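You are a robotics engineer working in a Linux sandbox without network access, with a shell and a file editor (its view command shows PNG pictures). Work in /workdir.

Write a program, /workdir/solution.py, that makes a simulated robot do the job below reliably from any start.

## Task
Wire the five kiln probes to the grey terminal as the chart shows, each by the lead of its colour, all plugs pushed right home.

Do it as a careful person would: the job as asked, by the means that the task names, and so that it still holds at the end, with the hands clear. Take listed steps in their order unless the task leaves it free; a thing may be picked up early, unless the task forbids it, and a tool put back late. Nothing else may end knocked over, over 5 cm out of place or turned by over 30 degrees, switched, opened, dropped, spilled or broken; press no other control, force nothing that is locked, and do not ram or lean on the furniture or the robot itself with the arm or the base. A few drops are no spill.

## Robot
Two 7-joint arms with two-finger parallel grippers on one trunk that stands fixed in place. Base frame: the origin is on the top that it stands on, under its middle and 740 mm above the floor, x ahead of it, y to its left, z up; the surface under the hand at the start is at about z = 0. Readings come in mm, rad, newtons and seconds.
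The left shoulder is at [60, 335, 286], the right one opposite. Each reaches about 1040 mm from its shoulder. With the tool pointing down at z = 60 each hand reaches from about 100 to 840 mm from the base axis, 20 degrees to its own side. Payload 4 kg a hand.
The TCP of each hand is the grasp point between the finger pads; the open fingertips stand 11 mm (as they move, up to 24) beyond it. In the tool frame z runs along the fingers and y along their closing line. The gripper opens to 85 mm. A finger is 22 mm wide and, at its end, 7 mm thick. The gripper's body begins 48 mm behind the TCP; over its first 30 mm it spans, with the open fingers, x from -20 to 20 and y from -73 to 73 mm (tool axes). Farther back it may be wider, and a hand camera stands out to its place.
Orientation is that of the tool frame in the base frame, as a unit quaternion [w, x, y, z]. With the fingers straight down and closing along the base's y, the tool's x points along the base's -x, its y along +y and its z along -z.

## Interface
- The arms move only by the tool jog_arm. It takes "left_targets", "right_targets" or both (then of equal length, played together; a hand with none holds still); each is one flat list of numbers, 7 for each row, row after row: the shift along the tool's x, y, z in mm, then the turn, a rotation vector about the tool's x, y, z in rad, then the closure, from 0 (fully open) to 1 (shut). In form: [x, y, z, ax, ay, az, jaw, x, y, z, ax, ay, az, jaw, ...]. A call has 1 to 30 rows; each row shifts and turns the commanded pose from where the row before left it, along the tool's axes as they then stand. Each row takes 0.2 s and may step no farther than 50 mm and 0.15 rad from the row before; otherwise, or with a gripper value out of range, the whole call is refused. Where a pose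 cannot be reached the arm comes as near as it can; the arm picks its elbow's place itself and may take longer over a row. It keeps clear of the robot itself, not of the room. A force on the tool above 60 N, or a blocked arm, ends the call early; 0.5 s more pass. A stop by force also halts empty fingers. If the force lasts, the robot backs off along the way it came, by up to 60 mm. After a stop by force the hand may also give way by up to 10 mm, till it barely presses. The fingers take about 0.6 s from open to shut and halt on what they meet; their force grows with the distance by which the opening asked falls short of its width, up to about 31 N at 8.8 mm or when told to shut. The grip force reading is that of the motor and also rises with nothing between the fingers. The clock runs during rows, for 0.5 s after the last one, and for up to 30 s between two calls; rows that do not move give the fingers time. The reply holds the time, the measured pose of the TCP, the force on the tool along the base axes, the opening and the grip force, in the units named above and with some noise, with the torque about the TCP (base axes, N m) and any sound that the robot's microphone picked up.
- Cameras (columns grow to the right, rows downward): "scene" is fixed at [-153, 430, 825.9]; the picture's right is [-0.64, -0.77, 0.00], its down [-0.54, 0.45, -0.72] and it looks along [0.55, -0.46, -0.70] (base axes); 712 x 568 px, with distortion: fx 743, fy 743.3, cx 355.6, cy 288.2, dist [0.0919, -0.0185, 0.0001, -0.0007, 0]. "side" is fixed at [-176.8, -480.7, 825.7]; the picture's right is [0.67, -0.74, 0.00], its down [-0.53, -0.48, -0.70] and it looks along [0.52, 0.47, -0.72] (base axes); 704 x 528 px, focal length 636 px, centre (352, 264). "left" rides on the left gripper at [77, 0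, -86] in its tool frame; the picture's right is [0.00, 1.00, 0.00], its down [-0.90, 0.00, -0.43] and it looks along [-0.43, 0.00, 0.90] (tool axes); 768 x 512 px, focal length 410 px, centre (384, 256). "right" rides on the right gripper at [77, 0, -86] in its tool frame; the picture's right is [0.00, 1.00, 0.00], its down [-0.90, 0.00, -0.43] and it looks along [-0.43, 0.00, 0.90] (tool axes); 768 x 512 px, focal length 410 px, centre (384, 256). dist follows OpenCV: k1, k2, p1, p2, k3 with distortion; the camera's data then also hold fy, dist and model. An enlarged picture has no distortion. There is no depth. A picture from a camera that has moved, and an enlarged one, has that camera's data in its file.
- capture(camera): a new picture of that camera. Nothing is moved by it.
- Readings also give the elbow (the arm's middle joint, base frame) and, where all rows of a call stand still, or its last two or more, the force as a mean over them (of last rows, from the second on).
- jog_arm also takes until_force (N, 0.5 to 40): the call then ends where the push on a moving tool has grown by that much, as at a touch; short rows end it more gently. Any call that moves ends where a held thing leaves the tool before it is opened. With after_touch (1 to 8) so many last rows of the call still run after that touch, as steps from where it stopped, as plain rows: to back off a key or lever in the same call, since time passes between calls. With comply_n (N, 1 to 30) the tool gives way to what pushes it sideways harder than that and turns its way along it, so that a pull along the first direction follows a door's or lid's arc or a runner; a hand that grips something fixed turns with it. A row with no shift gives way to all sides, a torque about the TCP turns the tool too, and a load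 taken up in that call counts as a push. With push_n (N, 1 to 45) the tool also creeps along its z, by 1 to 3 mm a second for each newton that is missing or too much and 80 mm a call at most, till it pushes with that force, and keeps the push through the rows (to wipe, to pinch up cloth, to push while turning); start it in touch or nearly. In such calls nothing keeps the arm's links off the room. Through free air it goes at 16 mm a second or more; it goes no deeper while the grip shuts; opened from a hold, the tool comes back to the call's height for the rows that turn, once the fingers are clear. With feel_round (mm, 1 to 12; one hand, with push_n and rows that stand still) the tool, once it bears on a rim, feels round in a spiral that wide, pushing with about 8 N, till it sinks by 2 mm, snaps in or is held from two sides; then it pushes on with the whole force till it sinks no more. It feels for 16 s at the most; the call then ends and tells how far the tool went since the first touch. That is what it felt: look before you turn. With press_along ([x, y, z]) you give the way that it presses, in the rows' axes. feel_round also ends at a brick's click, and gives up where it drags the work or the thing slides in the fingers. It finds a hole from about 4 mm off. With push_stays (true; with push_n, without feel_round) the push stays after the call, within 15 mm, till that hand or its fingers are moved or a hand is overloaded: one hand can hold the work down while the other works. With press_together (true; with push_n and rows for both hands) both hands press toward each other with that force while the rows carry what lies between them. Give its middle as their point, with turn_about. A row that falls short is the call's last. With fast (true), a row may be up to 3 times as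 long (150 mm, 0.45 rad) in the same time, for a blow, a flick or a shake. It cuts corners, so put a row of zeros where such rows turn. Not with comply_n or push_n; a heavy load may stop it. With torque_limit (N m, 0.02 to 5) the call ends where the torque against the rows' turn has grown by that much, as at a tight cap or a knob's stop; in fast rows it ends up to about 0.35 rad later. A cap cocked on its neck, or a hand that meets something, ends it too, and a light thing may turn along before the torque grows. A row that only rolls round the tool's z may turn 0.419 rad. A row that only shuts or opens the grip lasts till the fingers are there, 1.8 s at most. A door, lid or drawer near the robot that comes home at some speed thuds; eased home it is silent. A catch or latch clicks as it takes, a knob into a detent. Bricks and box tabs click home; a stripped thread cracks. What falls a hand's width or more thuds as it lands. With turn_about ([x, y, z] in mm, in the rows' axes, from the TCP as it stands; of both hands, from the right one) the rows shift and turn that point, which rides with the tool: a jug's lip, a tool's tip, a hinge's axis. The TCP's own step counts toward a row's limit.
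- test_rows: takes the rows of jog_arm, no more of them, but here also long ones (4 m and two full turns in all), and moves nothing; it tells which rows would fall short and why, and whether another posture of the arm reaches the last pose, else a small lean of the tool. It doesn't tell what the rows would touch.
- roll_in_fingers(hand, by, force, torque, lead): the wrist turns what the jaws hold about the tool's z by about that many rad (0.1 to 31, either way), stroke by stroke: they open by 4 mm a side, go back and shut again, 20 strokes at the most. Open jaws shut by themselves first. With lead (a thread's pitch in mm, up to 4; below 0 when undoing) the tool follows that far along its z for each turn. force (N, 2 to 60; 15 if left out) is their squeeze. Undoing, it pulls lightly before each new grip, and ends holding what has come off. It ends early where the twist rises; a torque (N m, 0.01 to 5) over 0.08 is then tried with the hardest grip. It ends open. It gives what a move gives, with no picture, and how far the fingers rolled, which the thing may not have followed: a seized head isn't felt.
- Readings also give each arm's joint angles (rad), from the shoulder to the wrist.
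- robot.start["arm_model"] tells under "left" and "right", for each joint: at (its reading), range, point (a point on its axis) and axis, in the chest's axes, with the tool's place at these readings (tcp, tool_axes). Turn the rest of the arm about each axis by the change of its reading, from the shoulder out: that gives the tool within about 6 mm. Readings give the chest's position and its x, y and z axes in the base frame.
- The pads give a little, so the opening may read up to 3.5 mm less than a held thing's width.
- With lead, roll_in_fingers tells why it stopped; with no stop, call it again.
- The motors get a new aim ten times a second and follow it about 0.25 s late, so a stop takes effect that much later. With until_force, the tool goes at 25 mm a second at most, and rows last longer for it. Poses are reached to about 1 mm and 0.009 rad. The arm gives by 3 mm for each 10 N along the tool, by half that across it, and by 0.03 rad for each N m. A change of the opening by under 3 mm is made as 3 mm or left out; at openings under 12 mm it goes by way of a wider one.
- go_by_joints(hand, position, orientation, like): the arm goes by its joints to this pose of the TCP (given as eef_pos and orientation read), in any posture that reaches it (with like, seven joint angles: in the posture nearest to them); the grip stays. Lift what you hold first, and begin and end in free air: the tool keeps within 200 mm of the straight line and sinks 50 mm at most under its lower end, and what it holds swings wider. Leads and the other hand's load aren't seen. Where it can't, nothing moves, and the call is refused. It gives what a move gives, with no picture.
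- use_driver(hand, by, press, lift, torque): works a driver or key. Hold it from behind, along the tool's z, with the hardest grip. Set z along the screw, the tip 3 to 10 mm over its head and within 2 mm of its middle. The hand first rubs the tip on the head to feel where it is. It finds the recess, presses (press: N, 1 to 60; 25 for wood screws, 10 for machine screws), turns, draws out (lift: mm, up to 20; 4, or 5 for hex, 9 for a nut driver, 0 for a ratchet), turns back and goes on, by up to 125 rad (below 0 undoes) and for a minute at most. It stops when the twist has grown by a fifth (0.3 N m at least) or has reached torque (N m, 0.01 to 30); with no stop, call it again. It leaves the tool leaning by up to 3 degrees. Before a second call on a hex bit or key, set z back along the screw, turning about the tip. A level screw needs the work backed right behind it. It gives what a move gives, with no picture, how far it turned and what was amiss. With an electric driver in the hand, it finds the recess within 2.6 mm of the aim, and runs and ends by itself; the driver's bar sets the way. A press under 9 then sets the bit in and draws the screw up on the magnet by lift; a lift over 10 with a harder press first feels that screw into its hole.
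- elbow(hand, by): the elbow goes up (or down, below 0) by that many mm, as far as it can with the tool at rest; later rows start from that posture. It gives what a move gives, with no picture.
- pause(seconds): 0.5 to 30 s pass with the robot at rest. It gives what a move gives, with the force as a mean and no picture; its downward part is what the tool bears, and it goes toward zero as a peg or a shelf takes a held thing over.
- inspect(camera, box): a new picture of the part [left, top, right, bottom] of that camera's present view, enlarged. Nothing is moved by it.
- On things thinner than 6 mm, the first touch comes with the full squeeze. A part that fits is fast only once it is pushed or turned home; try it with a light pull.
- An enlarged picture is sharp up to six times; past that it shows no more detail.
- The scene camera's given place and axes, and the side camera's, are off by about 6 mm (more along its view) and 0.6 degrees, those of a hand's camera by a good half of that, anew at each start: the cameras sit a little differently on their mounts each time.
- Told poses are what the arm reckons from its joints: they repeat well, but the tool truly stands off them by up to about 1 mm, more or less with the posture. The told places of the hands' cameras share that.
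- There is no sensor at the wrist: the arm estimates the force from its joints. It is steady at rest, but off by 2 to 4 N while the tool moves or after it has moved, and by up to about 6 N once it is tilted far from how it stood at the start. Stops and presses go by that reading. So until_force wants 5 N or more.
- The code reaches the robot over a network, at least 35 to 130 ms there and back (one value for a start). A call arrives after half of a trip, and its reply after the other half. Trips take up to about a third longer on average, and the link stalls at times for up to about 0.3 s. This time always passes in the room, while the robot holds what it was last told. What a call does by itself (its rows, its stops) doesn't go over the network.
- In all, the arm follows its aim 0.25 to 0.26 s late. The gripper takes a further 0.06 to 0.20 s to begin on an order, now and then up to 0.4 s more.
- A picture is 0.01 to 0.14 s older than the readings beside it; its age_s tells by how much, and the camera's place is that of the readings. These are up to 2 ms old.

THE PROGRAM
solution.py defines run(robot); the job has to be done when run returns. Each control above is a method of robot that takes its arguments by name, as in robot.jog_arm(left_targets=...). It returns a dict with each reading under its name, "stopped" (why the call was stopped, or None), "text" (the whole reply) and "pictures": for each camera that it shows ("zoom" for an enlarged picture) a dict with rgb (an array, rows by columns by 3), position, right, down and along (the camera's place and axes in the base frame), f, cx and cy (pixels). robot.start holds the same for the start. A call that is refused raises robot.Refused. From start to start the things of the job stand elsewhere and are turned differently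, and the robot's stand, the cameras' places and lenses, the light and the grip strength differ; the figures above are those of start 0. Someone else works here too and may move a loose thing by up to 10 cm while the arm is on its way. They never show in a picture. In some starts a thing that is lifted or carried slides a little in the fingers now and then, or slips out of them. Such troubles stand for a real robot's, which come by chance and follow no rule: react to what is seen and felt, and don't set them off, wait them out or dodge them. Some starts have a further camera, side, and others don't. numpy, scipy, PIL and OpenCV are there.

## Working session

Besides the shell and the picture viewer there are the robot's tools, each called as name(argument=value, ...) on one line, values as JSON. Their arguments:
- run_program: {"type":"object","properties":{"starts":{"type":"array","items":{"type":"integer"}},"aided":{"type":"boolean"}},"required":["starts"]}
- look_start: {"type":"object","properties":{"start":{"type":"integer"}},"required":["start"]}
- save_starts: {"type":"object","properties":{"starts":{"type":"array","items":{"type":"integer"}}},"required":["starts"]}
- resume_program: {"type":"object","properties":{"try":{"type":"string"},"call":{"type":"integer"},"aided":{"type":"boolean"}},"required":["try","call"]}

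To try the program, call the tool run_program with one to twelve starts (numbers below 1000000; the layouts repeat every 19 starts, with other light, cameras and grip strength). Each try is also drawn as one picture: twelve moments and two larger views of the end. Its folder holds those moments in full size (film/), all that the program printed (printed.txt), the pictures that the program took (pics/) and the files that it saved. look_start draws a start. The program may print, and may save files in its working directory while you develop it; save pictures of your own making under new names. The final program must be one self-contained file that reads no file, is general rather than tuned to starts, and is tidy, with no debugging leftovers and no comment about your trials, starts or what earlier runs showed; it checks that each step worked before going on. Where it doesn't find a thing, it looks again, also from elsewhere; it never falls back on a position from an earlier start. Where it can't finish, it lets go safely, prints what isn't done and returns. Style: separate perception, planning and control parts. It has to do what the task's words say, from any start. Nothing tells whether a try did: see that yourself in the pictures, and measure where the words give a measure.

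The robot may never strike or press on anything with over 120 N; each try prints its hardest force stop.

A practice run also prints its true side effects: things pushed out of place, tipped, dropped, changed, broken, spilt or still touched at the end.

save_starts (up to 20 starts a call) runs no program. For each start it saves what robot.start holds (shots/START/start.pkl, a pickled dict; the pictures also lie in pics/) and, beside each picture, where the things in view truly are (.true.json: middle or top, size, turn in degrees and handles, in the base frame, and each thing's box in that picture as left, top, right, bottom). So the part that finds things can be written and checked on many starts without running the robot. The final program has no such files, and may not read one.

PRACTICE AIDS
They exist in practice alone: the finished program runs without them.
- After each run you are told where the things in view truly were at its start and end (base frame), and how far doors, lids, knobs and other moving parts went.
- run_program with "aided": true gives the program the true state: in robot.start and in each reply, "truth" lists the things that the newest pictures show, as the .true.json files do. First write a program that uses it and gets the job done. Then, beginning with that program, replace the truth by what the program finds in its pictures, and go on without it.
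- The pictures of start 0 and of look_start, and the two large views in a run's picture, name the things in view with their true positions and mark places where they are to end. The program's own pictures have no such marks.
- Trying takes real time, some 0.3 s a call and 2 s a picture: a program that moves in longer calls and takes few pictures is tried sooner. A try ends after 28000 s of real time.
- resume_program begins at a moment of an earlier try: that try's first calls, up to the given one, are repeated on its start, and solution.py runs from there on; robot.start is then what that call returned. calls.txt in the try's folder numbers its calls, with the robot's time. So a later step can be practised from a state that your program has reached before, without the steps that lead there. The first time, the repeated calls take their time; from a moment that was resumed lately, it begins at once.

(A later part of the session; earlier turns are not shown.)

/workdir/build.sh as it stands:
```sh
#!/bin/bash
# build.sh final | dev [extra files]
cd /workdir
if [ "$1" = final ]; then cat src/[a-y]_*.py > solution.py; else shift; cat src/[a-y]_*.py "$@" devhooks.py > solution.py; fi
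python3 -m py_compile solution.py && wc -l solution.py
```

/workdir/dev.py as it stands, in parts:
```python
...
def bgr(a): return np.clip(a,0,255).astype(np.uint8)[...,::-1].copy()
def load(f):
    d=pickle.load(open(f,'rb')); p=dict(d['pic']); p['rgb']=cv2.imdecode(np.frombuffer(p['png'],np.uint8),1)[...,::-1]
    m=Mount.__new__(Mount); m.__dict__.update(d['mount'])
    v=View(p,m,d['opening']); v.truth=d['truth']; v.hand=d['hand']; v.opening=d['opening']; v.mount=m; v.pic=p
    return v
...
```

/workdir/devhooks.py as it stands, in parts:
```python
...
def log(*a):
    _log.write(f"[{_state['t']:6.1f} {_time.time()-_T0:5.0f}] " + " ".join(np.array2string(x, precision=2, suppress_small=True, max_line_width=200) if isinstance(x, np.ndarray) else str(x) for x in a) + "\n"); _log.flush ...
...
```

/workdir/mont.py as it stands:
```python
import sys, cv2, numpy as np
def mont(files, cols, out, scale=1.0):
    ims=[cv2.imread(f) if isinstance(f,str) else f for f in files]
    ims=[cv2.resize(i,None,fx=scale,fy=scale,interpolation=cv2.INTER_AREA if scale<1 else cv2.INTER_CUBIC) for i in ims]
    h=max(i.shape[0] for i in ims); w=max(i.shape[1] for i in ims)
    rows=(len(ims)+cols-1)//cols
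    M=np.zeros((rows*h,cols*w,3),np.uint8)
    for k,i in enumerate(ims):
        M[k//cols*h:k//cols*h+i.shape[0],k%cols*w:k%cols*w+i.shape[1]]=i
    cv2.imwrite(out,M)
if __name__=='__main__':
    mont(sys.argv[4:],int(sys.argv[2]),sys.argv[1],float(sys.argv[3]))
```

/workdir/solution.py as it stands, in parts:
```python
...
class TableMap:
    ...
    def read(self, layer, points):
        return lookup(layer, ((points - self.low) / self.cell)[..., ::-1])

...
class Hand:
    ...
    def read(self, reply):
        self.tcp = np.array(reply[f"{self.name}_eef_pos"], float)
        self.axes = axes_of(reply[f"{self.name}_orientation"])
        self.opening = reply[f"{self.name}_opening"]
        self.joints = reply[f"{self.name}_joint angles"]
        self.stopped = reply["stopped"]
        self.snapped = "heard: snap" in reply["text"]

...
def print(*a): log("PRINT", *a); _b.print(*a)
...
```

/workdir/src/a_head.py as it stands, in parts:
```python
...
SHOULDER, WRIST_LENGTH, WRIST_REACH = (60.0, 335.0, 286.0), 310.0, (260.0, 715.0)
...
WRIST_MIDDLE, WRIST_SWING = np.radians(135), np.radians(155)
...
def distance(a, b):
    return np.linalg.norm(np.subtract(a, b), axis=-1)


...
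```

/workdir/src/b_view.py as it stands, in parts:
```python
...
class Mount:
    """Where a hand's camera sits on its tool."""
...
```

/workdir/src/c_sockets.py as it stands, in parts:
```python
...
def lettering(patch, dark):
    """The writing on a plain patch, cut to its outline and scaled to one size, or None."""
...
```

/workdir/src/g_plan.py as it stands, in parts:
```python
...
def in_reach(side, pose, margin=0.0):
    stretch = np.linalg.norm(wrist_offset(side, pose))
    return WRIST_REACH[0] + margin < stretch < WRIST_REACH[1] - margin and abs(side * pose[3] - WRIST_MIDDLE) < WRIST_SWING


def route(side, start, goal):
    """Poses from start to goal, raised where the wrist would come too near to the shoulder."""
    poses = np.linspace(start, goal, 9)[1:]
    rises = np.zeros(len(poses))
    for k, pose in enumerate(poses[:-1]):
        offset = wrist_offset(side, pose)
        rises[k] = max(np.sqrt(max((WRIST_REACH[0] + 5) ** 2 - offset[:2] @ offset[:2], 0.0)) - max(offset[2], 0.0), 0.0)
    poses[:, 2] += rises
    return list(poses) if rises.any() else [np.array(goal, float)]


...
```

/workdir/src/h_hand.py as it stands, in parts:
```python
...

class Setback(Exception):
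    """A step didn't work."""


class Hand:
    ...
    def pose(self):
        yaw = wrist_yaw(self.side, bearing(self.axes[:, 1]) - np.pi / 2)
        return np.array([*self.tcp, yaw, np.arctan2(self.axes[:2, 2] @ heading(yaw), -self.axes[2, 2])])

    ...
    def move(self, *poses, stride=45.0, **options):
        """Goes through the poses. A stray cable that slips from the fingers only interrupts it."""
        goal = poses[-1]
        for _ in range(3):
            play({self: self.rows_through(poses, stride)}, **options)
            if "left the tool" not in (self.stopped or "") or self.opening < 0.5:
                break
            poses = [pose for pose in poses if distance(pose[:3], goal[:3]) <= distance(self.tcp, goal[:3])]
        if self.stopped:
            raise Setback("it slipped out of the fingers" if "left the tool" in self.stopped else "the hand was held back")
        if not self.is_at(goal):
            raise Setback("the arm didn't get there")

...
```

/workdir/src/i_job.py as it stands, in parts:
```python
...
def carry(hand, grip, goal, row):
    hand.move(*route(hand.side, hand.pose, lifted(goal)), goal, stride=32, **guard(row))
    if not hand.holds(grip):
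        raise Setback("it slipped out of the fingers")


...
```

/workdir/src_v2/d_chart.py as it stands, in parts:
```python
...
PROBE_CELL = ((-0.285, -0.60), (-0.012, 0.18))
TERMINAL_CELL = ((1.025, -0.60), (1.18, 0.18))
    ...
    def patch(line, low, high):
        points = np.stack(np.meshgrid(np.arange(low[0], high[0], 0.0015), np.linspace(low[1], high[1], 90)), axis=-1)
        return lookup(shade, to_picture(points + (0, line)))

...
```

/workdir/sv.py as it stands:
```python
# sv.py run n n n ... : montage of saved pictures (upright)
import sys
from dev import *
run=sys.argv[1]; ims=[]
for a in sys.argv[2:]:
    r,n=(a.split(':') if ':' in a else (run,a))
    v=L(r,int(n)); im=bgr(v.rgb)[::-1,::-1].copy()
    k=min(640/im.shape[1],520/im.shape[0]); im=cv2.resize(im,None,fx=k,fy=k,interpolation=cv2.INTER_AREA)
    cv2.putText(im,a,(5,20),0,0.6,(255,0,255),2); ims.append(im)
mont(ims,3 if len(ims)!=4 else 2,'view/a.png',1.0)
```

```bash
cd /workdir && ./build.sh final && awk 'length>120{print FILENAME": "FNR": "length}' src/*.py; python3 -m pyflakes solution.py 2>&1 | head; python3 - <<'EOF'
import ast,re
s=open('/workdir/solution.py').read(); t=ast.parse(s)
names=set()
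for n in ast.walk(t):
    if isinstance(n,(ast.FunctionDef,ast.ClassDef)): names.add(n.name)
    if isinstance(n,ast.Name) and isinstance(n.ctx,ast.Store): names.add(n.id)
    if isinstance(n,ast.Attribute) and isinstance(n.ctx,ast.Store): names.add(n.attr)
    if isinstance(n,ast.arg): names.add(n.arg)
    if isinstance(n,ast.alias): names.add((n.asname or n.name))
print([n for n in names if len(re.findall(r'\b'+n+r'\b',s))<2])
EOF
cat src/d_chart.py
```

```text
1541 solution.py
src/d_chart.py: 67: 121
src/g_plan.py: 80: 123
src/g_plan.py: 89: 121
src/h_hand.py: 75: 123
python3.13: No module named pyflakes
['run']
# ---------------------------------------------------------------------------
# Perception: the chart
# ---------------------------------------------------------------------------

# Where a line's two labels stand: along its coloured bar, and in lines from it.
PROBE_CELL = ((-0.285, -0.60), (-0.012, 0.18))
TERMINAL_CELL = ((1.025, -0.60), (1.18, 0.18))


def chart_tint(view):
    bright = view.rgb[view.rgb.mean(axis=2) >= np.percentile(view.rgb.mean(axis=2), 75)]
    return view.rgb / np.median(bright, axis=0)


def find_bars(view, face):
    """The two ends, left one first, of each coloured bar that shows above the cases."""
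    shares = colour_shares(chart_tint(view))
    skyline = view.project([face, view.origin[1], CASE_HEIGHT])[1]
    bars = {}
    for colour, share in zip(TINTS, np.moveaxis(shares, -1, 0)):
        parts, count = ndimage.label(cv2.blur(share, (7, 1)) > 0.3)
        longest = 0.06 * view.rgb.shape[1]
        for k, (rows, columns) in enumerate(ndimage.find_objects(parts)):
            if columns.stop - columns.start > longest and rows.start > skyline:
                row, column = np.nonzero(parts == k + 1)
                line = np.polyfit(column, row, 1)
                if np.std(row - np.polyval(line, column)) < 0.02 * np.ptp(column):
                    longest = np.ptp(column)
                    bars[colour] = np.array([(c, np.polyval(line, c)) for c in (column.max(), column.min())])
    return bars


def box_round_bars(view, bars):
    """The part of the picture that holds the bars and their labels."""
    ends = np.vstack(list(bars.values()))
    margin = np.ptp(ends[:, 0]) * np.array([0.45, 0.35])
    corners = np.clip([ends.min(axis=0) - margin, ends.max(axis=0) + margin], 0, view.rgb.shape[1::-1])
    return [int(v) for v in corners.ravel()]


def read_chart(view, face):
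    """For each lead colour the probe's label and the terminal's label, or None."""
    bars = find_bars(view, face)
    if len(bars) < len(TINTS):
        return None
    order = sorted(bars, key=lambda colour: -bars[colour][:, 1].mean())
    gaps = -np.diff([bars[colour][:, 1].mean() for colour in order])
    lines = dict(zip(order, np.cumsum([0, *np.round(gaps / np.median(gaps))])))
    ends = np.array([(end, lines[colour]) for colour in order for end in (0, 1)], float)
    pixels = np.vstack([bars[colour] for colour in order])
    warp = cv2.findHomography(ends, pixels)[0]
    if warp is None or max(lines.values()) >= len(COLOURS):
        return None

    def to_picture(points):
        return cv2.perspectiveTransform(points.reshape(1, -1, 2), warp).reshape(points.shape)

    def patch(line, low, high):
        points = np.stack(np.meshgrid(np.arange(low[0], high[0], 0.0015), np.linspace(low[1], high[1], 90)), axis=-1)
        return lookup(shade, to_picture(points + (0, line)))

    if distance(to_picture(ends), pixels).max() > 0.2 * np.median(gaps):
        return None
    shade = view.rgb.mean(axis=2)
    free = set(range(int(max(lines.values())) + 1 - len(COLOURS), len(COLOURS))) - set(lines.values())
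    lines["black"] = min(free, key=lambda line: patch(line, (0.1, -0.05), (0.9, 0.05)).mean())
    chart = {colour: (lettering(patch(line, *PROBE_CELL), dark=False), lettering(patch(line, *TERMINAL_CELL), dark=True))
             for colour, line in lines.items()}
    return None if any(label is None for pair in chart.values() for label in pair) else chart


def match_labels(chart, sockets):
    """The sockets that the chart names, each with its lead's colour, or None if a label is in doubt."""
    named = []
    for column, on_terminal in enumerate((False, True)):
        group = [socket for socket in sockets if socket.on_terminal == on_terminal]
        if len(group) < len(COLOURS):
            return None
        likeness = np.array([[chart[colour][column] @ socket.label for socket in group] for colour in COLOURS])
        lines, picks = optimize.linear_sum_assignment(likeness, maximize=True)
        if likeness[lines, picks].min() < 0.6 or (likeness.argmax(axis=1) != picks).any():
            return None
        named += [replace(group[pick], colour=colour) for colour, pick in zip(COLOURS, picks)]
    return named
```

```bash
cd /workdir && python3 - <<'EOF'
def sub(f, a, b, n=1):
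    s=open(f).read(); assert s.count(a)==n, (f, a, s.count(a)); open(f,'w').write(s.replace(a,b))
sub('src/d_chart.py','''    chart = {colour: (lettering(patch(line, *PROBE_CELL), dark=False), lettering(patch(line, *TERMINAL_CELL), dark=True))
             for colour, line in lines.items()}''','''    chart = {colour: (lettering(patch(line, *PROBE_CELL), dark=False),
                      lettering(patch(line, *TERMINAL_CELL), dark=True)) for colour, line in lines.items()}''')
sub('src/g_plan.py','''    return WRIST_REACH[0] + margin < stretch < WRIST_REACH[1] - margin and abs(side * pose[3] - WRIST_MIDDLE) < WRIST_SWING''',
'''    twist = abs(side * pose[3] - WRIST_MIDDLE)
    return WRIST_REACH[0] + margin < stretch < WRIST_REACH[1] - margin and twist < WRIST_SWING''')
sub('src/g_plan.py','''        rises[k] = max(np.sqrt(max((WRIST_REACH[0] + 5) ** 2 - offset[:2] @ offset[:2], 0.0)) - max(offset[2], 0.0), 0.0)''',
'''        needed = np.sqrt(max((WRIST_REACH[0] + 5) ** 2 - offset[:2] @ offset[:2], 0.0))
        rises[k] = max(needed - max(offset[2], 0.0), 0.0)''')
sub('src/h_hand.py','''        if self.stopped:
            raise Setback("it slipped out of the fingers" if "left the tool" in self.stopped else "the hand was held back")
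''','''        if self.stopped:
            raise Setback(SLIPPED if "left the tool" in self.stopped else "the hand was held back")
''')
sub('src/h_hand.py','''class Setback(Exception):''','''SLIPPED = "it slipped out of the fingers"


class Setback(Exception):''')
sub('src/i_job.py','''Setback("it slipped out of the fingers")''','''Setback(SLIPPED)''',2)
EOF
awk 'length>120{print FILENAME": "FNR": "length}' src/*.py; ./build.sh dev
```

```text
1631 solution.py
```

run_program(starts=[58,63,65,68,70,56,38,40,41,42,47,50], aided=true)

```text
start 58: the program ran to its end; ended at 763 s after 322 calls; force stops 0; side effects: none; picture: runs/013_start58/film.png
truly, at the start (base frame, mm): red lead middle [434.0, -95.0, 3.0]; red plug middle [437.0, 165.0, 7.0], turned 0.0 degrees; red plug middle [430.0, -355.0, 7.0], turned 179.0 degrees; yellow lead middle [205.0, 94.0, 3.0]; yellow plug middle [219.0, 353.0, 7.0], turned 177.0 degrees; yellow plug middle [193.0, -166.0, 7.0], turned -2.0 degrees; green lead middle [316.0, -119.0, 3.0]; green plug middle [293.0, 140.0, 8.0], turned -7.0 degrees; green plug middle [337.0, -377.0, 7.0], turned -176.0 degrees; black lead middle [389.0, -10.0, 3.0]; black plug middle [359.0, 249.0, 7.0], turned -174.0 degrees; black plug middle [421.0, -268.0, 7.0], turned 7.0 degrees; blue lead middle [284.0, 6.0, 3.0]; blue plug middle [313.0, 264.0, 7.0], turned -6.0 degrees; blue plug middle [254.0, -252.0, 7.0], turned 173.0 degrees; wiring chart middle [700.0, -81.0, 133.0], turned -94.0 degrees
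truly, at the end (base frame, mm): red lead middle [372.0, 156.0, 37.0]; red plug middle [455.0, 350.0, 50.0], turned -88.0 degrees; red plug middle [455.0, 50.0, 50.0], turned -91.0 degrees; yellow lead middle [334.0, 135.0, 24.0]; yellow plug middle [455.0, 275.0, 50.0], turned -86.0 degrees; yellow plug middle [455.0, 0.0, 50.0], turned -94.0 degrees; green lead middle [350.0, 91.0, 24.0]; green plug middle [455.0, 200.0, 50.0], turned 70.0 degrees; green plug middle [455.0, 100.0, 50.0], turned -90.0 degrees; black lead middle [323.0, -133.0, 19.0]; black plug middle [455.0, -100.0, 50.0], turned -86.0 degrees; black plug middle [455.0, -215.0, 50.0], turned 92.0 degrees; blue lead middle [377.0, -130.0, 38.0]; blue plug middle [455.0, -50.0, 50.0], turned 85.0 degrees; blue plug middle [455.0, -320.0, 50.0], turned 90.0 degrees; wiring chart middle [700.0, -81.0, 133.0], turned -94.0 degrees
The red plug needs another try: it slipped out of the fingers.
All five probes are wired.

start 63: the program ran to its end; ended at 799 s after 338 calls; force stops 0; side effects: none; picture: runs/013_start63/film.png
truly, at the start (base frame, mm): red lead middle [385.0, 27.0, 5.0]; red plug middle [417.0, 283.0, 7.0], turned -12.0 degrees; red plug middle [340.0, -226.0, 7.0], turned 172.0 degrees; yellow lead middle [202.0, 136.0, 3.0]; yellow plug middle [207.0, 396.0, 7.0], turned 179.0 degrees; yellow plug middle [198.0, -124.0, 7.0], turned 0.0 degrees; green lead middle [362.0, -114.0, 5.0]; green plug middle [402.0, 142.0, 7.0], turned -179.0 degrees; green plug middle [302.0, -366.0, 7.0], turned -15.0 degrees; black lead middle [353.0, 6.0, 4.0]; black plug middle [313.0, 263.0, 8.0], turned -3.0 degrees; black plug middle [390.0, -251.0, 7.0], turned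 -177.0 degrees; blue lead middle [321.0, 128.0, 3.0]; blue plug middle [322.0, 388.0, 7.0], turned 2.0 degrees; blue plug middle [316.0, -131.0, 7.0], turned 179.0 degrees; wiring chart middle [704.0, -76.0, 133.0], turned -93.0 degrees
truly, at the end (base frame, mm): red lead middle [381.0, 190.0, 22.0]; red plug middle [455.0, 350.0, 50.0], turned -91.0 degrees; red plug middle [455.0, 50.0, 50.0], turned -90.0 degrees; yellow lead middle [368.0, 86.0, 45.0]; yellow plug middle [455.0, 275.0, 50.0], turned 87.0 degrees; yellow plug middle [455.0, 0.0, 50.0], turned 88.0 degrees; green lead middle [392.0, 97.0, 26.0]; green plug middle [455.0, 200.0, 50.0], turned 89.0 degrees; green plug middle [455.0, 100.0, 50.0], turned 91.0 degrees; black lead middle [386.0, -88.0, 23.0]; black plug middle [455.0, -100.0, 50.0], turned -89.0 degrees; black plug middle [455.0, -215.0, 50.0], turned 92.0 degrees; blue lead middle [333.0, -176.0, 23.0]; blue plug middle [455.0, -50.0, 50.0], turned -89.0 degrees; blue plug middle [455.0, -320.0, 50.0], turned -94.0 degrees; wiring chart middle [704.0, -76.0, 133.0], turned -93.0 degrees
All five probes are wired.

start 65: the program ran to its end; ended at 1015 s after 384 calls; force stops 0; side effects: none; picture: runs/013_start65/film.png
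truly, at the start (base frame, mm): red lead middle [332.0, -181.0, 3.0]; red plug middle [324.0, 79.0, 7.0], turned 2.0 degrees; red plug middle [338.0, -441.0, 7.0], turned -179.0 degrees; yellow lead middle [192.0, -89.0, 3.0]; yellow plug middle [169.0, 170.0, 7.0], turned -175.0 degrees; yellow plug middle [217.0, -348.0, 7.0], turned 6.0 degrees; green lead middle [307.0, -40.0, 3.0]; green plug middle [315.0, 220.0, 7.0], turned 178.0 degrees; green plug middle [301.0, -299.0, 7.0], turned -1.0 degrees; black lead middle [374.0, 50.0, 3.0]; black plug middle [345.0, 309.0, 7.0], turned -174.0 degrees; black plug middle [404.0, -208.0, 7.0], turned 7.0 degrees; blue lead middle [256.0, 16.0, 3.0]; blue plug middle [274.0, 275.0, 7.0], turned -4.0 degrees; blue plug middle [236.0, -243.0, 7.0], turned 175.0 degrees; wiring chart middle [692.0, -119.0, 133.0], turned -88.0 degrees
truly, at the end (base frame, mm): red lead middle [342.0, 136.0, 19.0]; red plug middle [455.0, 300.0, 50.0], turned -79.0 degrees; red plug middle [455.0, 0.0, 50.0], turned 91.0 degrees; yellow lead middle [332.0, 89.0, 27.0]; yellow plug middle [455.0, 225.0, 50.0], turned -86.0 degrees; yellow plug middle [455.0, -50.0, 50.0], turned 95.0 degrees; green lead middle [320.0, 80.0, 23.0]; green plug middle [455.0, 150.0, 50.0], turned -90.0 degrees; green plug middle [455.0, 50.0, 50.0], turned 98.0 degrees; black lead middle [320.0, -190.0, 23.0]; black plug middle [455.0, -150.0, 50.0], turned 89.0 degrees; black plug middle [455.0, -265.0, 50.0], turned 90.0 degrees; blue lead middle [333.0, -219.0, 30.0]; blue plug middle [455.0, -100.0, 50.0], turned -89.0 degrees; blue plug middle [455.0, -370.0, 50.0], turned -95.0 degrees; wiring chart middle [692.0, -119.0, 133.0], turned -88.0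 degrees
The blue plug needs another try: it slipped out of the fingers.
The blue plug needs another try: it sits badly in the fingers.
All five probes are wired.

start 68: the simulator could not run this start; take another

start 70: the simulator could not run this start; take another

start 56: the program did not end by itself; ended at 689 s after 313 calls; force stops 0; side effects: none; picture: runs/013_start56/film.png
truly, at the start (base frame, mm): red lead middle [408.0, -245.0, 3.0]; red plug middle [427.0, 14.0, 7.0], turned -4.0 degrees; red plug middle [387.0, -504.0, 7.0], turned 175.0 degrees; yellow lead middle [173.0, -163.0, 3.0]; yellow plug middle [188.0, 96.0, 7.0], turned 176.0 degrees; yellow plug middle [158.0, -423.0, 7.0], turned -3.0 degrees; green lead middle [301.0, -120.0, 3.0]; green plug middle [296.0, 140.0, 7.0], turned -179.0 degrees; green plug middle [308.0, -380.0, 7.0], turned 2.0 degrees; black lead middle [407.0, -42.0, 3.0]; black plug middle [426.0, 218.0, 7.0], turned 175.0 degrees; black plug middle [390.0, -301.0, 7.0], turned -3.0 degrees; blue lead middle [227.0, -205.0, 3.0]; blue plug middle [250.0, 54.0, 7.0], turned -5.0 degrees; blue plug middle [202.0, -464.0, 7.0], turned 174.0 degrees; wiring chart middle [694.0, -157.0, 133.0], turned -96.0 degrees
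truly, at the end (base frame, mm): red lead middle [339.0, -214.0, 3.0]; red plug middle [316.0, 43.0, 8.0], turned 151.0 degrees; red plug middle [328.0, -468.0, 8.0], turned 1.0 degrees; yellow lead middle [173.0, -163.0, 3.0]; yellow plug middle [188.0, 96.0, 7.0], turned 176.0 degrees; yellow plug middle [158.0, -423.0, 7.0], turned -3.0 degrees; green lead middle [370.0, -23.0, 31.0]; green plug middle [455.0, 100.0, 50.0], turned 88.0 degrees; green plug middle [455.0, 0.0, 50.0], turned -91.0 degrees; black lead middle [379.0, -204.0, 26.0]; black plug middle [455.0, -200.0, 50.0], turned -89.0 degrees; black plug middle [455.0, -315.0, 50.0], turned 92.0 degrees; blue lead middle [221.0, -196.0, 3.0]; blue plug middle [249.0, 62.0, 8.0], turned 4.0 degrees; blue plug middle [204.0, -456.0, 8.0], turned 127.0 degrees
The black plug needs another try: it sits badly in the fingers.
The black plug needs another try: it sits badly in the fingers.

start 38: the program ran to its end; ended at 811 s after 328 calls; force stops 0; side effects: none; picture: runs/013_start38/film.png
truly, at the start (base frame, mm): red lead middle [337.0, -18.0, 3.0]; red plug middle [334.0, 242.0, 7.0], turned 1.0 degrees; red plug middle [339.0, -278.0, 7.0], turned -180.0 degrees; yellow lead middle [165.0, -3.0, 3.0]; yellow plug middle [143.0, 256.0, 7.0], turned -176.0 degrees; yellow plug middle [188.0, -262.0, 7.0], turned 5.0 degrees; green lead middle [295.0, -13.0, 3.0]; green plug middle [288.0, 247.0, 7.0], turned -179.0 degrees; green plug middle [302.0, -273.0, 7.0], turned 2.0 degrees; black lead middle [417.0, -31.0, 3.0]; black plug middle [425.0, 229.0, 7.0], turned 178.0 degrees; black plug middle [412.0, -291.0, 7.0], turned -1.0 degrees; blue lead middle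 [267.0, -135.0, 3.0]; blue plug middle [242.0, 123.0, 7.0], turned 6.0 degrees; blue plug middle [291.0, -394.0, 7.0], turned -175.0 degrees; wiring chart middle [715.0, -57.0, 133.0], turned -90.0 degrees
truly, at the end (base frame, mm): red lead middle [376.0, 153.0, 33.0]; red plug middle [455.0, 350.0, 50.0], turned -89.0 degrees; red plug middle [455.0, 50.0, 50.0], turned -92.0 degrees; yellow lead middle [333.0, 139.0, 22.0]; yellow plug middle [455.0, 275.0, 50.0], turned -73.0 degrees; yellow plug middle [455.0, 0.0, 50.0], turned 93.0 degrees; green lead middle [350.0, 91.0, 23.0]; green plug middle [455.0, 200.0, 50.0], turned 87.0 degrees; green plug middle [455.0, 100.0, 50.0], turned 150.0 degrees; black lead middle [357.0, -94.0, 22.0]; black plug middle [455.0, -100.0, 50.0], turned -89.0 degrees; black plug middle [455.0, -215.0, 50.0], turned -94.0 degrees; blue lead middle [361.0, -139.0, 31.0]; blue plug middle [455.0, -50.0, 50.0], turned -89.0 degrees; blue plug middle [455.0, -320.0, 50.0], turned -94.0 degrees; wiring chart middle [715.0, -57.0, 133.0], turned -90.0 degrees
All five probes are wired.

start 40: the program ran to its end; ended at 969 s after 373 calls; force stops 0; side effects: none; picture: runs/013_start40/film.png
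truly, at the start (base frame, mm): red lead middle [415.0, -15.0, 4.0]; red plug middle [400.0, 243.0, 7.0], turned 179.0 degrees; red plug middle [418.0, -274.0, 7.0], turned 2.0 degrees; yellow lead middle [348.0, 202.0, 3.0]; yellow plug middle [305.0, 458.0, 7.0], turned -170.0 degrees; yellow plug middle [410.0, -50.0, 8.0], turned 12.0 degrees; green lead middle [296.0, 74.0, 3.0]; green plug middle [291.0, 335.0, 7.0], turned -179.0 degrees; green plug middle [301.0, -185.0, 7.0], turned 2.0 degrees; black lead middle [401.0, 103.0, 3.0]; black plug middle [426.0, 360.0, 7.0], turned 174.0 degrees; black plug middle [373.0, -154.0, 7.0], turned -3.0 degrees; blue lead middle [238.0, 56.0, 3.0]; blue plug middle [256.0, 315.0, 7.0], turned -4.0 degrees; blue plug middle [218.0, -204.0, 7.0], turned 175.0 degrees; wiring chart middle [714.0, 55.0, 133.0], turned -90.0 degrees
truly, at the end (base frame, mm): red lead middle [347.0, 313.0, 21.0]; red plug middle [455.0, 450.0, 50.0], turned -88.0 degrees; red plug middle [455.0, 150.0, 50.0], turned -91.0 degrees; yellow lead middle [358.0, 247.0, 22.0]; yellow plug middle [455.0, 375.0, 50.0], turned -88.0 degrees; yellow plug middle [455.0, 100.0, 50.0], turned -90.0 degrees; green lead middle [320.0, 233.0, 24.0]; green plug middle [455.0, 300.0, 50.0], turned -90.0 degrees; green plug middle [455.0, 200.0, 50.0], turned 95.0 degrees; black lead middle [326.0, -19.0, 25.0]; black plug middle [455.0, 0.0, 50.0], turned -90.0 degrees; black plug middle [455.0, -115.0, 50.0], turned -91.0 degrees; blue lead middle [331.0, -82.0, 25.0]; blue plug middle [455.0, 50.0, 50.0], turned -87.0 degrees; blue plug middle [455.0, -220.0, 50.0], turned -93.0 degrees; wiring chart middle [714.0, 55.0, 133.0], turned -90.0 degrees
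The yellow plug needs another try: it sits badly in the fingers.
The yellow plug needs another try: the fingers missed it.
All five probes are wired.

start 41: the program ran to its end; ended at 1259 s after 467 calls; force stops 0; side effects: none; picture: runs/013_start41/film.png
truly, at the start (base frame, mm): red lead middle [288.0, -48.0, 3.0]; red plug middle [279.0, 211.0, 7.0], turned 2.0 degrees; red plug middle [295.0, -308.0, 7.0], turned -179.0 degrees; yellow lead middle [146.0, 50.0, 3.0]; yellow plug middle [142.0, 309.0, 7.0], turned -180.0 degrees; yellow plug middle [151.0, -210.0, 7.0], turned 1.0 degrees; green lead middle [246.0, 30.0, 3.0]; green plug middle [246.0, 290.0, 7.0], turned 179.0 degrees; green plug middle [246.0, -230.0, 7.0], turned 1.0 degrees; black lead middle [340.0, 119.0, 3.0]; black plug middle [355.0, 379.0, 7.0], turned 177.0 degrees; black plug middle [328.0, -140.0, 7.0], turned -2.0 degrees; blue lead middle [196.0, 111.0, 3.0]; blue plug middle [183.0, 370.0, 7.0], turned 3.0 degrees; blue plug middle [208.0, -149.0, 7.0], turned -178.0 degrees; wiring chart middle [646.0, 4.0, 133.0], turned -93.0 degrees
truly, at the end (base frame, mm): red lead middle [337.0, 250.0, 24.0]; red plug middle [405.0, 400.0, 50.0], turned -90.0 degrees; red plug middle [405.0, 100.0, 50.0], turned -90.0 degrees; yellow lead middle [281.0, 188.0, 26.0]; yellow plug middle [405.0, 325.0, 50.0], turned -88.0 degrees; yellow plug middle [405.0, 50.0, 50.0], turned -92.0 degrees; green lead middle [271.0, 175.0, 24.0]; green plug middle [405.0, 250.0, 50.0], turned -90.0 degrees; green plug middle [404.0, 150.0, 50.0], turned 94.0 degrees; black lead middle [275.0, -73.0, 20.0]; black plug middle [405.0, -50.0, 50.0], turned -89.0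 degrees; black plug middle [405.0, -165.0, 50.0], turned 92.0 degrees; blue lead middle [299.0, -94.0, 31.0]; blue plug middle [405.0, 0.0, 50.0], turned -90.0 degrees; blue plug middle [405.0, -270.0, 50.0], turned 93.0 degrees; wiring chart middle [646.0, 4.0, 133.0], turned -93.0 degrees
The black plug needs another try: it sits badly in the fingers.
The green plug needs another try: it slipped out of the fingers.
The blue plug needs another try: it slipped out of the fingers.
The yellow plug needs another try: it slipped out of the fingers.
The green plug needs another try: it sits badly in the fingers.
All five probes are wired.

start 42: the program did not end by itself; ended at 290 s after 145 calls; force stops 0; side effects: kiln green lead a is still touched; picture: runs/013_start42/film.png
truly, at the start (base frame, mm): red lead middle [339.0, -65.0, 3.0]; red plug middle [336.0, 195.0, 7.0], turned 1.0 degrees; red plug middle [340.0, -325.0, 7.0], turned 180.0 degrees; yellow lead middle [173.0, -54.0, 3.0]; yellow plug middle [182.0, 205.0, 7.0], turned 178.0 degrees; yellow plug middle [165.0, -314.0, 7.0], turned -1.0 degrees; green lead middle [380.0, -144.0, 3.0]; green plug middle [432.0, 97.0, 7.0], turned 146.0 degrees; green plug middle [416.0, -398.0, 7.0], turned 10.0 degrees; black lead middle [406.0, -31.0, 3.0]; black plug middle [411.0, 227.0, 7.0], turned 178.0 degrees; black plug middle [444.0, -281.0, 7.0], turned 23.0 degrees; blue lead middle [227.0, -151.0, 3.0]; blue plug middle [187.0, 106.0, 7.0], turned 9.0 degrees; blue plug middle [266.0, -408.0, 7.0], turned -172.0 degrees; wiring chart middle [714.0, -145.0, 133.0], turned -90.0 degrees
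truly, at the end (base frame, mm): red lead middle [338.0, 101.0, 22.0]; red plug middle [455.0, 250.0, 50.0], turned -83.0 degrees; red plug middle [455.0, -50.0, 50.0], turned -91.0 degrees; yellow lead middle [173.0, -54.0, 3.0]; yellow plug middle [182.0, 205.0, 7.0], turned 178.0 degrees; yellow plug middle [165.0, -314.0, 7.0], turned -1.0 degrees; green lead middle [353.0, -13.0, 31.0]; green plug middle [455.0, 100.0, 50.0], turned 92.0 degrees; green plug middle [455.0, 0.0, 50.0], turned -91.0 degrees; black lead middle [379.0, -31.0, 5.0]; black plug middle [247.0, 193.0, 8.0], turned -144.0 degrees; black plug middle [456.0, -275.0, 7.0], turned 1.0 degrees; blue lead middle [227.0, -151.0, 3.0]; blue plug middle [187.0, 106.0, 8.0], turned 9.0 degrees; blue plug middle [267.0, -408.0, 8.0], turned -172.0 degrees; wiring chart middle [714.0, -145.0, 133.0], turned -90.0 degrees

start 47: the simulator could not run this start; take another

start 50: the program ran to its end; ended at 1977 s after 813 calls; force stops 0; side effects: none; picture: runs/013_start50/film.png
truly, at the start (base frame, mm): red lead middle [231.0, -60.0, 3.0]; red plug middle [234.0, 199.0, 7.0], turned 178.0 degrees; red plug middle [234.0, -320.0, 7.0], turned 1.0 degrees; yellow lead middle [201.0, 179.0, 4.0]; yellow plug middle [202.0, 438.0, 7.0], turned -2.0 degrees; yellow plug middle [219.0, -77.0, 8.0], turned -153.0 degrees; green lead middle [209.0, 42.0, 4.0]; green plug middle [217.0, 299.0, 7.0], turned -3.0 degrees; green plug middle [206.0, -215.0, 7.0], turned -175.0 degrees; black lead middle [322.0, 97.0, 3.0]; black plug middle [307.0, 357.0, 7.0], turned -177.0 degrees; black plug middle [340.0, -162.0, 7.0], turned 4.0 degrees; blue lead middle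 [121.0, 14.0, 3.0]; blue plug middle [133.0, 274.0, 7.0], turned -2.0 degrees; blue plug middle [108.0, -246.0, 7.0], turned 177.0 degrees; wiring chart middle [606.0, -15.0, 133.0], turned -93.0 degrees
truly, at the end (base frame, mm): red lead middle [289.0, 243.0, 56.0]; red plug middle [355.0, 400.0, 50.0], turned -89.0 degrees; red plug middle [355.0, 100.0, 50.0], turned -90.0 degrees; yellow lead middle [253.0, 159.0, 33.0]; yellow plug middle [354.0, 325.0, 50.0], turned 91.0 degrees; yellow plug middle [354.0, 50.0, 50.0], turned -90.0 degrees; green lead middle [240.0, 148.0, 35.0]; green plug middle [355.0, 250.0, 50.0], turned 90.0 degrees; green plug middle [355.0, 150.0, 50.0], turned 91.0 degrees; black lead middle [244.0, -45.0, 28.0]; black plug middle [355.0, -50.0, 50.0], turned -90.0 degrees; black plug middle [354.0, -165.0, 50.0], turned 93.0 degrees; blue lead middle [231.0, -136.0, 26.0]; blue plug middle [355.0, 0.0, 50.0], turned -88.0 degrees; blue plug middle [355.0, -270.0, 50.0], turned -99.0 degrees; wiring chart middle [606.0, -15.0, 133.0], turned -93.0 degrees
The black plug needs another try: the arm didn't get there.
The yellow plug needs another try: it slipped out of the fingers.
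The yellow plug needs another try: it slipped out of the fingers.
The yellow plug needs another try: the arm didn't get there.
The green plug needs another try: the hand was held back.
The green plug needs another try: the fingers missed it.
The green plug needs another try: the hand was held back.
The green plug needs another try: the fingers missed it.
The green plug needs another try: it didn't snap home.
The red plug needs another try: the hand was held back.
The red plug needs another try: the fingers missed it.
The red plug needs another try: the hand was held back.
All five probes are wired.
```

```bash
cd /workdir && cat > t17.py <<'EOF'
import re,glob,sys
for f in sorted(sum((glob.glob(f'runs/{p}*/log.txt') for p in sys.argv[1:]),[])):
    L=open(f).read().split('\n')
    for i,l in enumerate(L):
        if 'PRINT' in l and 'another try' in l:
            step=[x for x in L[:i] if ' STEP ' in x][-1].split('STEP')[1].split()[:3]
            prev=[x for x in L[:i] if 'jog' in x][-1]
            hold=[x for x in L[i-3:i] if ' HOLD ' in x]
            m=re.search(r"(\[[^\]]*\]) yaw (\S+) pitch (\S+) F (\[[^\]]*\]) op (\S+) (\S+) q \[[^\]]*\] (.*)",prev)
            print(f[5:16],l[1:7],*step,'|',l.split(': ')[-1][:18],'|',m[1],m[2],'F',m[4],'op',m[5],m[7][14:50].replace('hand): ',''),hold[0][15:] if hold else '')
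EOF
python3 t17.py 013
```

```text
013_start40  432.6 left yellow barrel | it sits badly in t | [391.7, 374.6, 70.5] 0.0 F [-0.5, -0.4, 1.3] op 14.8  HOLD 26.7 18.7 16.4 sup 0.45 prior 20.0 20.7 p045
013_start40  475.6 left yellow ends | the fingers missed | [305.5, 223.3, 38.1] 46.9 F [0.7, -0.2, 1.2] op 41.7  
013_start41   79.3 left black barrel | it sits badly in t | [346.2, -49.7, 68.9] -0.1 F [1.0, -0.2, -0.3] op 15.0  HOLD 25.2 20.4 22.5 sup 0.40 prior 19.8 19.3 p017
013_start41  300.8 left green ends | it slipped out of  | [259.2, 234.3, 129.7] -0.1 F [0.9, 0.0, 0.4] op 0.0  2 (left the held thing left  
013_start41  491.3 right blue ends | it slipped out of  | [203.0, 133.4, 85.1] 0.3 F [-1.1, -0.4, -1.0] op 0.0  4 (right the held thing left 
013_start41  619.9 left yellow ends | it slipped out of  | [153.5, -142.5, 127.9] 8.4 F [0.8, -0.4, 0.3] op 0.0  3 (left the held thing left  
013_start41  707.0 right green barrel | it sits badly in t | [341.0, 150.7, 70.1] -0.5 F [-1.0, 0.3, 3.2] op 15.0  HOLD 18.9 18.8 9.7 sup 0.56 prior 19.5 20.5 p062
013_start50   48.9 right black ends | the arm didn't get | [266.3, 328.7, 137.8] -171.4 F [2.1, 0.7, 1.0] op 85.2 out of reach, approached as far as t 
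013_start50  353.7 left yellow ends | it slipped out of  | [259.1, 550.3, 129.2] 76.1 F [0.9, -1.4, -0.6] op 0.0  7 (left the held thing left  
013_start50  485.6 left yellow ends | it slipped out of  | [257.8, 542.5, 130.3] 79.4 F [1.1, -1.4, -0.2] op 0.0  4 (left the held thing left  
013_start50  627.6 left yellow barrel | the arm didn't get | [290.3, 314.9, 129.8] 7.6 F [0.3, -1.8, 0.0] op 14.8 ut of reach, approached as far as th 
013_start50  876.3 right green barrel | the hand was held  | [259.2, 3.5, 122.6] -36.1 F [1.6, -5.8, -2.2] op 14.8  5 (right force  
013_start50  918.3 left green ends | the fingers missed | [222.4, -62.0, 41.7] 58.6 F [0.5, 0.6, -0.2] op 42.0  
013_start50  955.2 right green barrel | the hand was held  | [266.0, 64.4, 122.8] -15.1 F [1.3, -6.2, -1.7] op 14.8  5 (right force  
013_start50 1053.1 left green barrel | the fingers missed | [194.9, 61.3, 38.2] 16.1 F [1.4, 0.6, 0.0] op 24.0  
013_start50 1176.8 left green barrel | it didn't snap hom | [336.8, 150.2, 66.7] -0.6 F [1.4, 1.6, 0.4] op 14.8  
013_start50 1455.8 right red barrel | the hand was held  | [191.5, 96.1, 131.4] -106.7 F [6.0, 8.2, -3.3] op 14.8  2 (right force  
013_start50 1513.9 left red barrel | the fingers missed | [190.2, 99.1, 31.4] 104.7 F [1.2, -0.6, 0.8] op 23.5  
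013_start50 1548.6 right red barrel | the hand was held  | [194.5, 79.6, 129.0] -87.3 F [9.1, 8.2, -4.7] op 14.8  1 (right force  
013_start56  356.3 left black barrel | it sits badly in t | [393.9, -200.8, 69.3] 0.0 F [0.9, -0.4, 0.2] op 14.7  HOLD 28.2 18.7 15.2 sup 0.39 prior 20.4 19.4 p043
013_start56  454.7 left black barrel | it sits badly in t | [394.9, -200.3, 69.5] 0.2 F [-0.3, 0.1, 0.5] op 14.7  HOLD 23.6 19.8 28.2 sup 0.36 prior 19.9 20.0 p050
013_start58   30.6 right red ends | it slipped out of  | [354.0, -300.4, 50.6] -0.5 F [-0.6, -0.2, -0.5] op 0.0  
013_start65  455.0 left blue barrel | it slipped out of  | [397.2, -97.0, 70.6] 0.1 F [-1.6, -1.1, -1.4] op 6.8  
013_start65  509.9 right blue barrel | it sits badly in t | [398.3, -96.9, 69.3] 0.0 F [0.1, -0.3, -0.3] op 14.8  HOLD 20.4 18.2 13.9 sup 0.54 prior 19.8 20.2 p049
```

```bash
cd /workdir && for r in runs/012_* runs/013_*; do echo ${r#runs/} $(grep ' HOLD ' $r/log.txt | awk '{for(i=1;i<=NF;i++) if($i=="HOLD") printf "%.0f/%+.0f ", $(i+3), $(i+1)-$(i+7)}') grip $(grep -E 'op 14\.[5-9]' $r/log.txt | sed -E 's/.* op 14\.[0-9] ([0-9.]+) .*/\1/' | sort -n | awk '{a[NR]=$1} END{print a[int(NR/2)]}'); done; python3 sv.py 013_start41 17 17; cp view/a.png view/b.png; python3 - <<'EOF'
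from dev import *
ims=[]
for r,n in (('013_start41',17),('013_start41',62),('013_start56',43),('013_start56',50),('013_start40',45),('013_start65',49)):
    im=bgr(L(r,n).rgb); ims.append(cv2.resize(im,None,fx=420/im.shape[0],fy=420/im.shape[0]))
mont(ims,6,'view/a.png',1.0)
EOF
```

```text
012_start39 -2/+1 1/+2 -2/+2 -2/-1 -0/+0 0/+1 grip 30.7
012_start43 0/+0 1/+2 1/+1 0/+1 0/+2 0/+1 0/+1 1/+0 1/+1 0/+0 grip 41.8
012_start44 -2/+1 -0/+0 0/+1 grip 36.8
012_start45 1/+2 1/+0 1/-0 0/+1 0/+1 0/-0 0/+1 2/+0 -2/+0 -1/-1 grip 32.7
012_start46 1/-0 1/+1 2/-1 0/+1 1/+1 grip 41.8
012_start48 1/-2 1/+1 2/-1 0/+1 0/+0 1/-1 1/-2 2/+1 -1/-2 2/-1 -1/+0 grip 30.8
012_start49 1/+2 -0/+0 0/+1 0/+3 1/+2 0/+0 1/+2 1/-0 grip 41.8
012_start51 2/+0 1/+3 1/-0 grip 36.7
012_start52 0/+0 1/-0 0/+2 3/+2 1/-1 0/+1 2/+1 3/+1 0/+0 -2/-1 grip 27.8
012_start53 2/+2 0/+0 2/+2 -0/+1 1/+1 1/+0 -6/+1 0/+0 1/+2 1/-1 grip 27.8
012_start54 1/+0 0/+1 0/+0 0/+0 1/+1 2/+2 0/+1 0/+0 -4/+1 0/+0 grip 25.8
012_start55 0/+0 0/+1 0/-0 -2/-1 1/+0 2/+2 0/+1 1/+1 -4/-1 1/+1 grip 25.8
013_start38 0/+2 0/-1 0/+2 2/+1 0/-1 0/+1 1/-0 0/-0 0/+1 1/-0 grip
013_start40 1/+0 0/+3 0/+2 1/+1 1/+0 16/+7 -0/+2 0/+0 -0/+1 1/+1 1/+2 grip 35.7
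013_start41 1/-0 22/+5 3/+2 -0/+3 1/-0 0/+1 0/+3 10/-1 1/-1 2/+3 1/+0 -1/-1 grip
013_start42 0/+1 0/-0 1/-0 0/+0 grip 42.8
013_start47 3/+2 3/+1 grip 30.6
013_start50 1/-1 0/+2 -0/-1 0/+1 0/-1 4/+2 -8/+0 -8/+0 -8/+2 0/+0 1/+3 grip 35.9
013_start56 0/+0 1/+0 2/+0 15/+8 28/+4 -2/+2 grip 25.8
013_start58 0/+1 1/-0 0/+2 -1/+0 -0/+0 -1/+1 0/+1 -0/+1 0/+0 3/+2 grip 26.8
013_start63 6/+3 1/+0 0/-1 5/+5 0/+0 2/+1 1/+1 -5/-3 2/+2 2/-0 grip 28.8
013_start65 1/+0 3/+2 2/-0 1/-0 1/+1 9/+3 14/+1 1/+0 -1/-1 1/+1 0/-1 grip 43.8
013_start68 0/+1 -0/+0 -1/+0 1/+1 -0/-0 grip 30.8
013_start70 0/+2 1/-1 1/+1 2/-1 0/-0 grip 35.8
```

View /workdir/view/a.png

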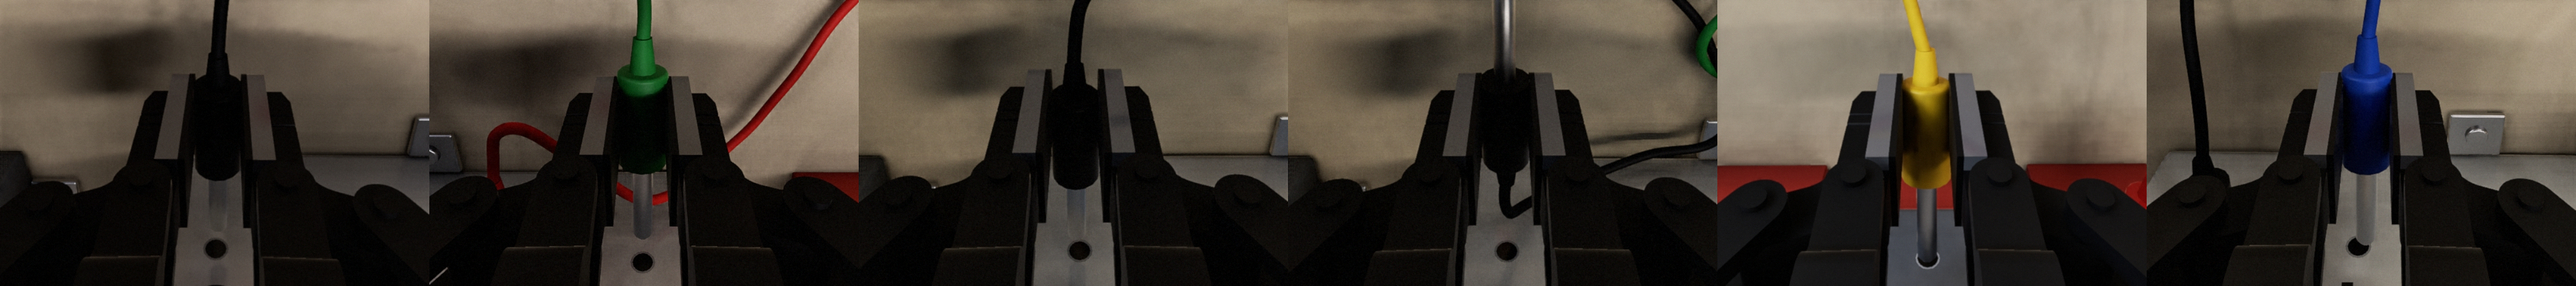

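```bash
cd /workdir && cat > t18.py <<'EOF'
# hold fits against truth
import re,sys
from dev import *
def cases(pats):
    for f in sorted(sum((glob.glob(f'runs/{p}*/log.txt') for p in pats),[])):
        r=f.split('/')[1]; col=None
        for l in open(f):
            if ' STEP ' in l: col=l.split('STEP')[1].split()[1]
            m=re.search(r'HOLD (\S+) (\S+) (\S+) sup (\S+) prior (\S+) (\S+) p(\d+)',l)
            if m: yield r,int(m[7]),col,np.array(m.groups()[:6],float)
def truth(r,n,col):
    d=pickle.load(open(f'runs/{r}/p{n:03d}.pkl','rb'))
    if not d['truth']: return None
    m=Mount.__new__(Mount); m.__dict__.update(d['mount']); p=d['pic']
    tool=np.array([p['right'],p['down'],p['along']]).T@m.axes; tcp=np.array(p['position'])-tool@m.told
    T=[t for t in d['truth'] if t['name']==col+' plug']
    if not T: return None
    t=min(T,key=lambda t:distance(t['centre'],tcp)); rel=tool.T@(t['centre']-tcp)
    return -rel[0]+5,rel[2],t['tilt']
if __name__=='__main__':
    for r,n,col,h in cases(sys.argv[1:]):
        t=truth(r,n,col)
        if t and (abs(abs(h[2])-abs(t[2]-90))>3 or abs(h[0]-t[0])>2.5 or abs(h[2])>7): print(r,n,col,'fit',h[:4],'true ahead %.1f below %.1f tilt %s'%t)
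EOF
python3 t18.py 010 012 013
```

```text
010_start21 30 black fit [20.6 17.5  7.2  0.5] true ahead 18.0 below 17.2 tilt 95
010_start22 17 black fit [28.8  20.   18.6   0.41] true ahead 25.7 below 19.7 tilt 90
010_start22 21 black fit [20.8  20.2   1.5   0.57] true ahead 17.9 below 16.8 tilt 90
010_start22 71 yellow fit [17.4  19.7  -5.5   0.51] true ahead 18.5 below 19.1 tilt 91
010_start28 13 red fit [22.7  20.4   3.2   0.63] true ahead 19.6 below 19.1 tilt 92
010_start28 38 green fit [21.5  20.3   1.4   0.54] true ahead 18.5 below 18.7 tilt 90
010_start28 161 red fit [29.   18.8  25.3   0.48] true ahead 20.3 below 10.7 tilt 106
010_start31 60 green fit [22.3  19.9   0.6   0.54] true ahead 19.7 below 20.1 tilt 90
010_start31 73 green fit [19.5  20.7  -9.1   0.53] true ahead 18.5 below 18.9 tilt 81
012_start45 59 blue fit [20.3  20.6   1.7   0.56] true ahead 17.7 below 20.5 tilt 91
012_start53 28 black fit [20.7  19.8  -0.1   0.64] true ahead 18.1 below 19.3 tilt 89
012_start55 63 yellow fit [18.7  20.3  -3.6   0.59] true ahead 18.9 below 19.7 tilt 90
013_start40 45 yellow fit [26.7  18.7  16.4   0.45] true ahead 21.5 below 15.5 tilt 103
013_start41 17 black fit [25.2 20.4 22.5  0.4] true ahead 22.9 below 18.9 tilt 91
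013_start41 21 black fit [21.2 19.6  3.   0.6] true ahead 17.9 below 17.2 tilt 91
013_start41 62 green fit [18.9  18.8   9.7   0.56] true ahead 16.8 below 17.2 tilt 97
013_start50 104 green fit [22.2  17.8   3.5   0.59] true ahead 16.5 below 12.1 tilt 91
013_start50 117 green fit [20.   20.6  -7.8   0.63] true ahead 18.7 below 19.5 tilt 82
013_start50 124 red fit [20.6  21.   -8.3   0.56] true ahead 19.5 below 18.9 tilt 81
013_start50 153 red fit [21.9  20.5  -8.    0.59] true ahead 20.9 below 18.2 tilt 81
013_start56 43 black fit [28.2  18.7  15.2   0.39] true ahead 27.2 below 19.7 tilt 90
013_start56 50 black fit [23.6  19.8  28.2   0.36] true ahead 1.1 below 20.1 tilt 90
013_start63 16 red fit [23.5  19.7   5.5   0.64] true ahead 20.6 below 17.9 tilt 94
013_start63 59 yellow fit [17.6  19.6  -5.2   0.56] true ahead 17.8 below 19.8 tilt 90
013_start65 39 green fit [23.9  21.2   8.7   0.52] true ahead 19.9 below 18.2 tilt 96
013_start65 49 blue fit [20.4  18.2  13.9   0.54] true ahead 17.8 below 16.2 tilt 100
013_start68 16 red fit [21.3 22.5  0.1  0.6] true ahead 18.6 below 21.4 tilt 90
```

```bash
cd /workdir && python3 steps.py 013_start50 0 14; cp view/a.png view/b.png; python3 steps.py 013_start50 15 40
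```

```text
49 steps
49 steps
```

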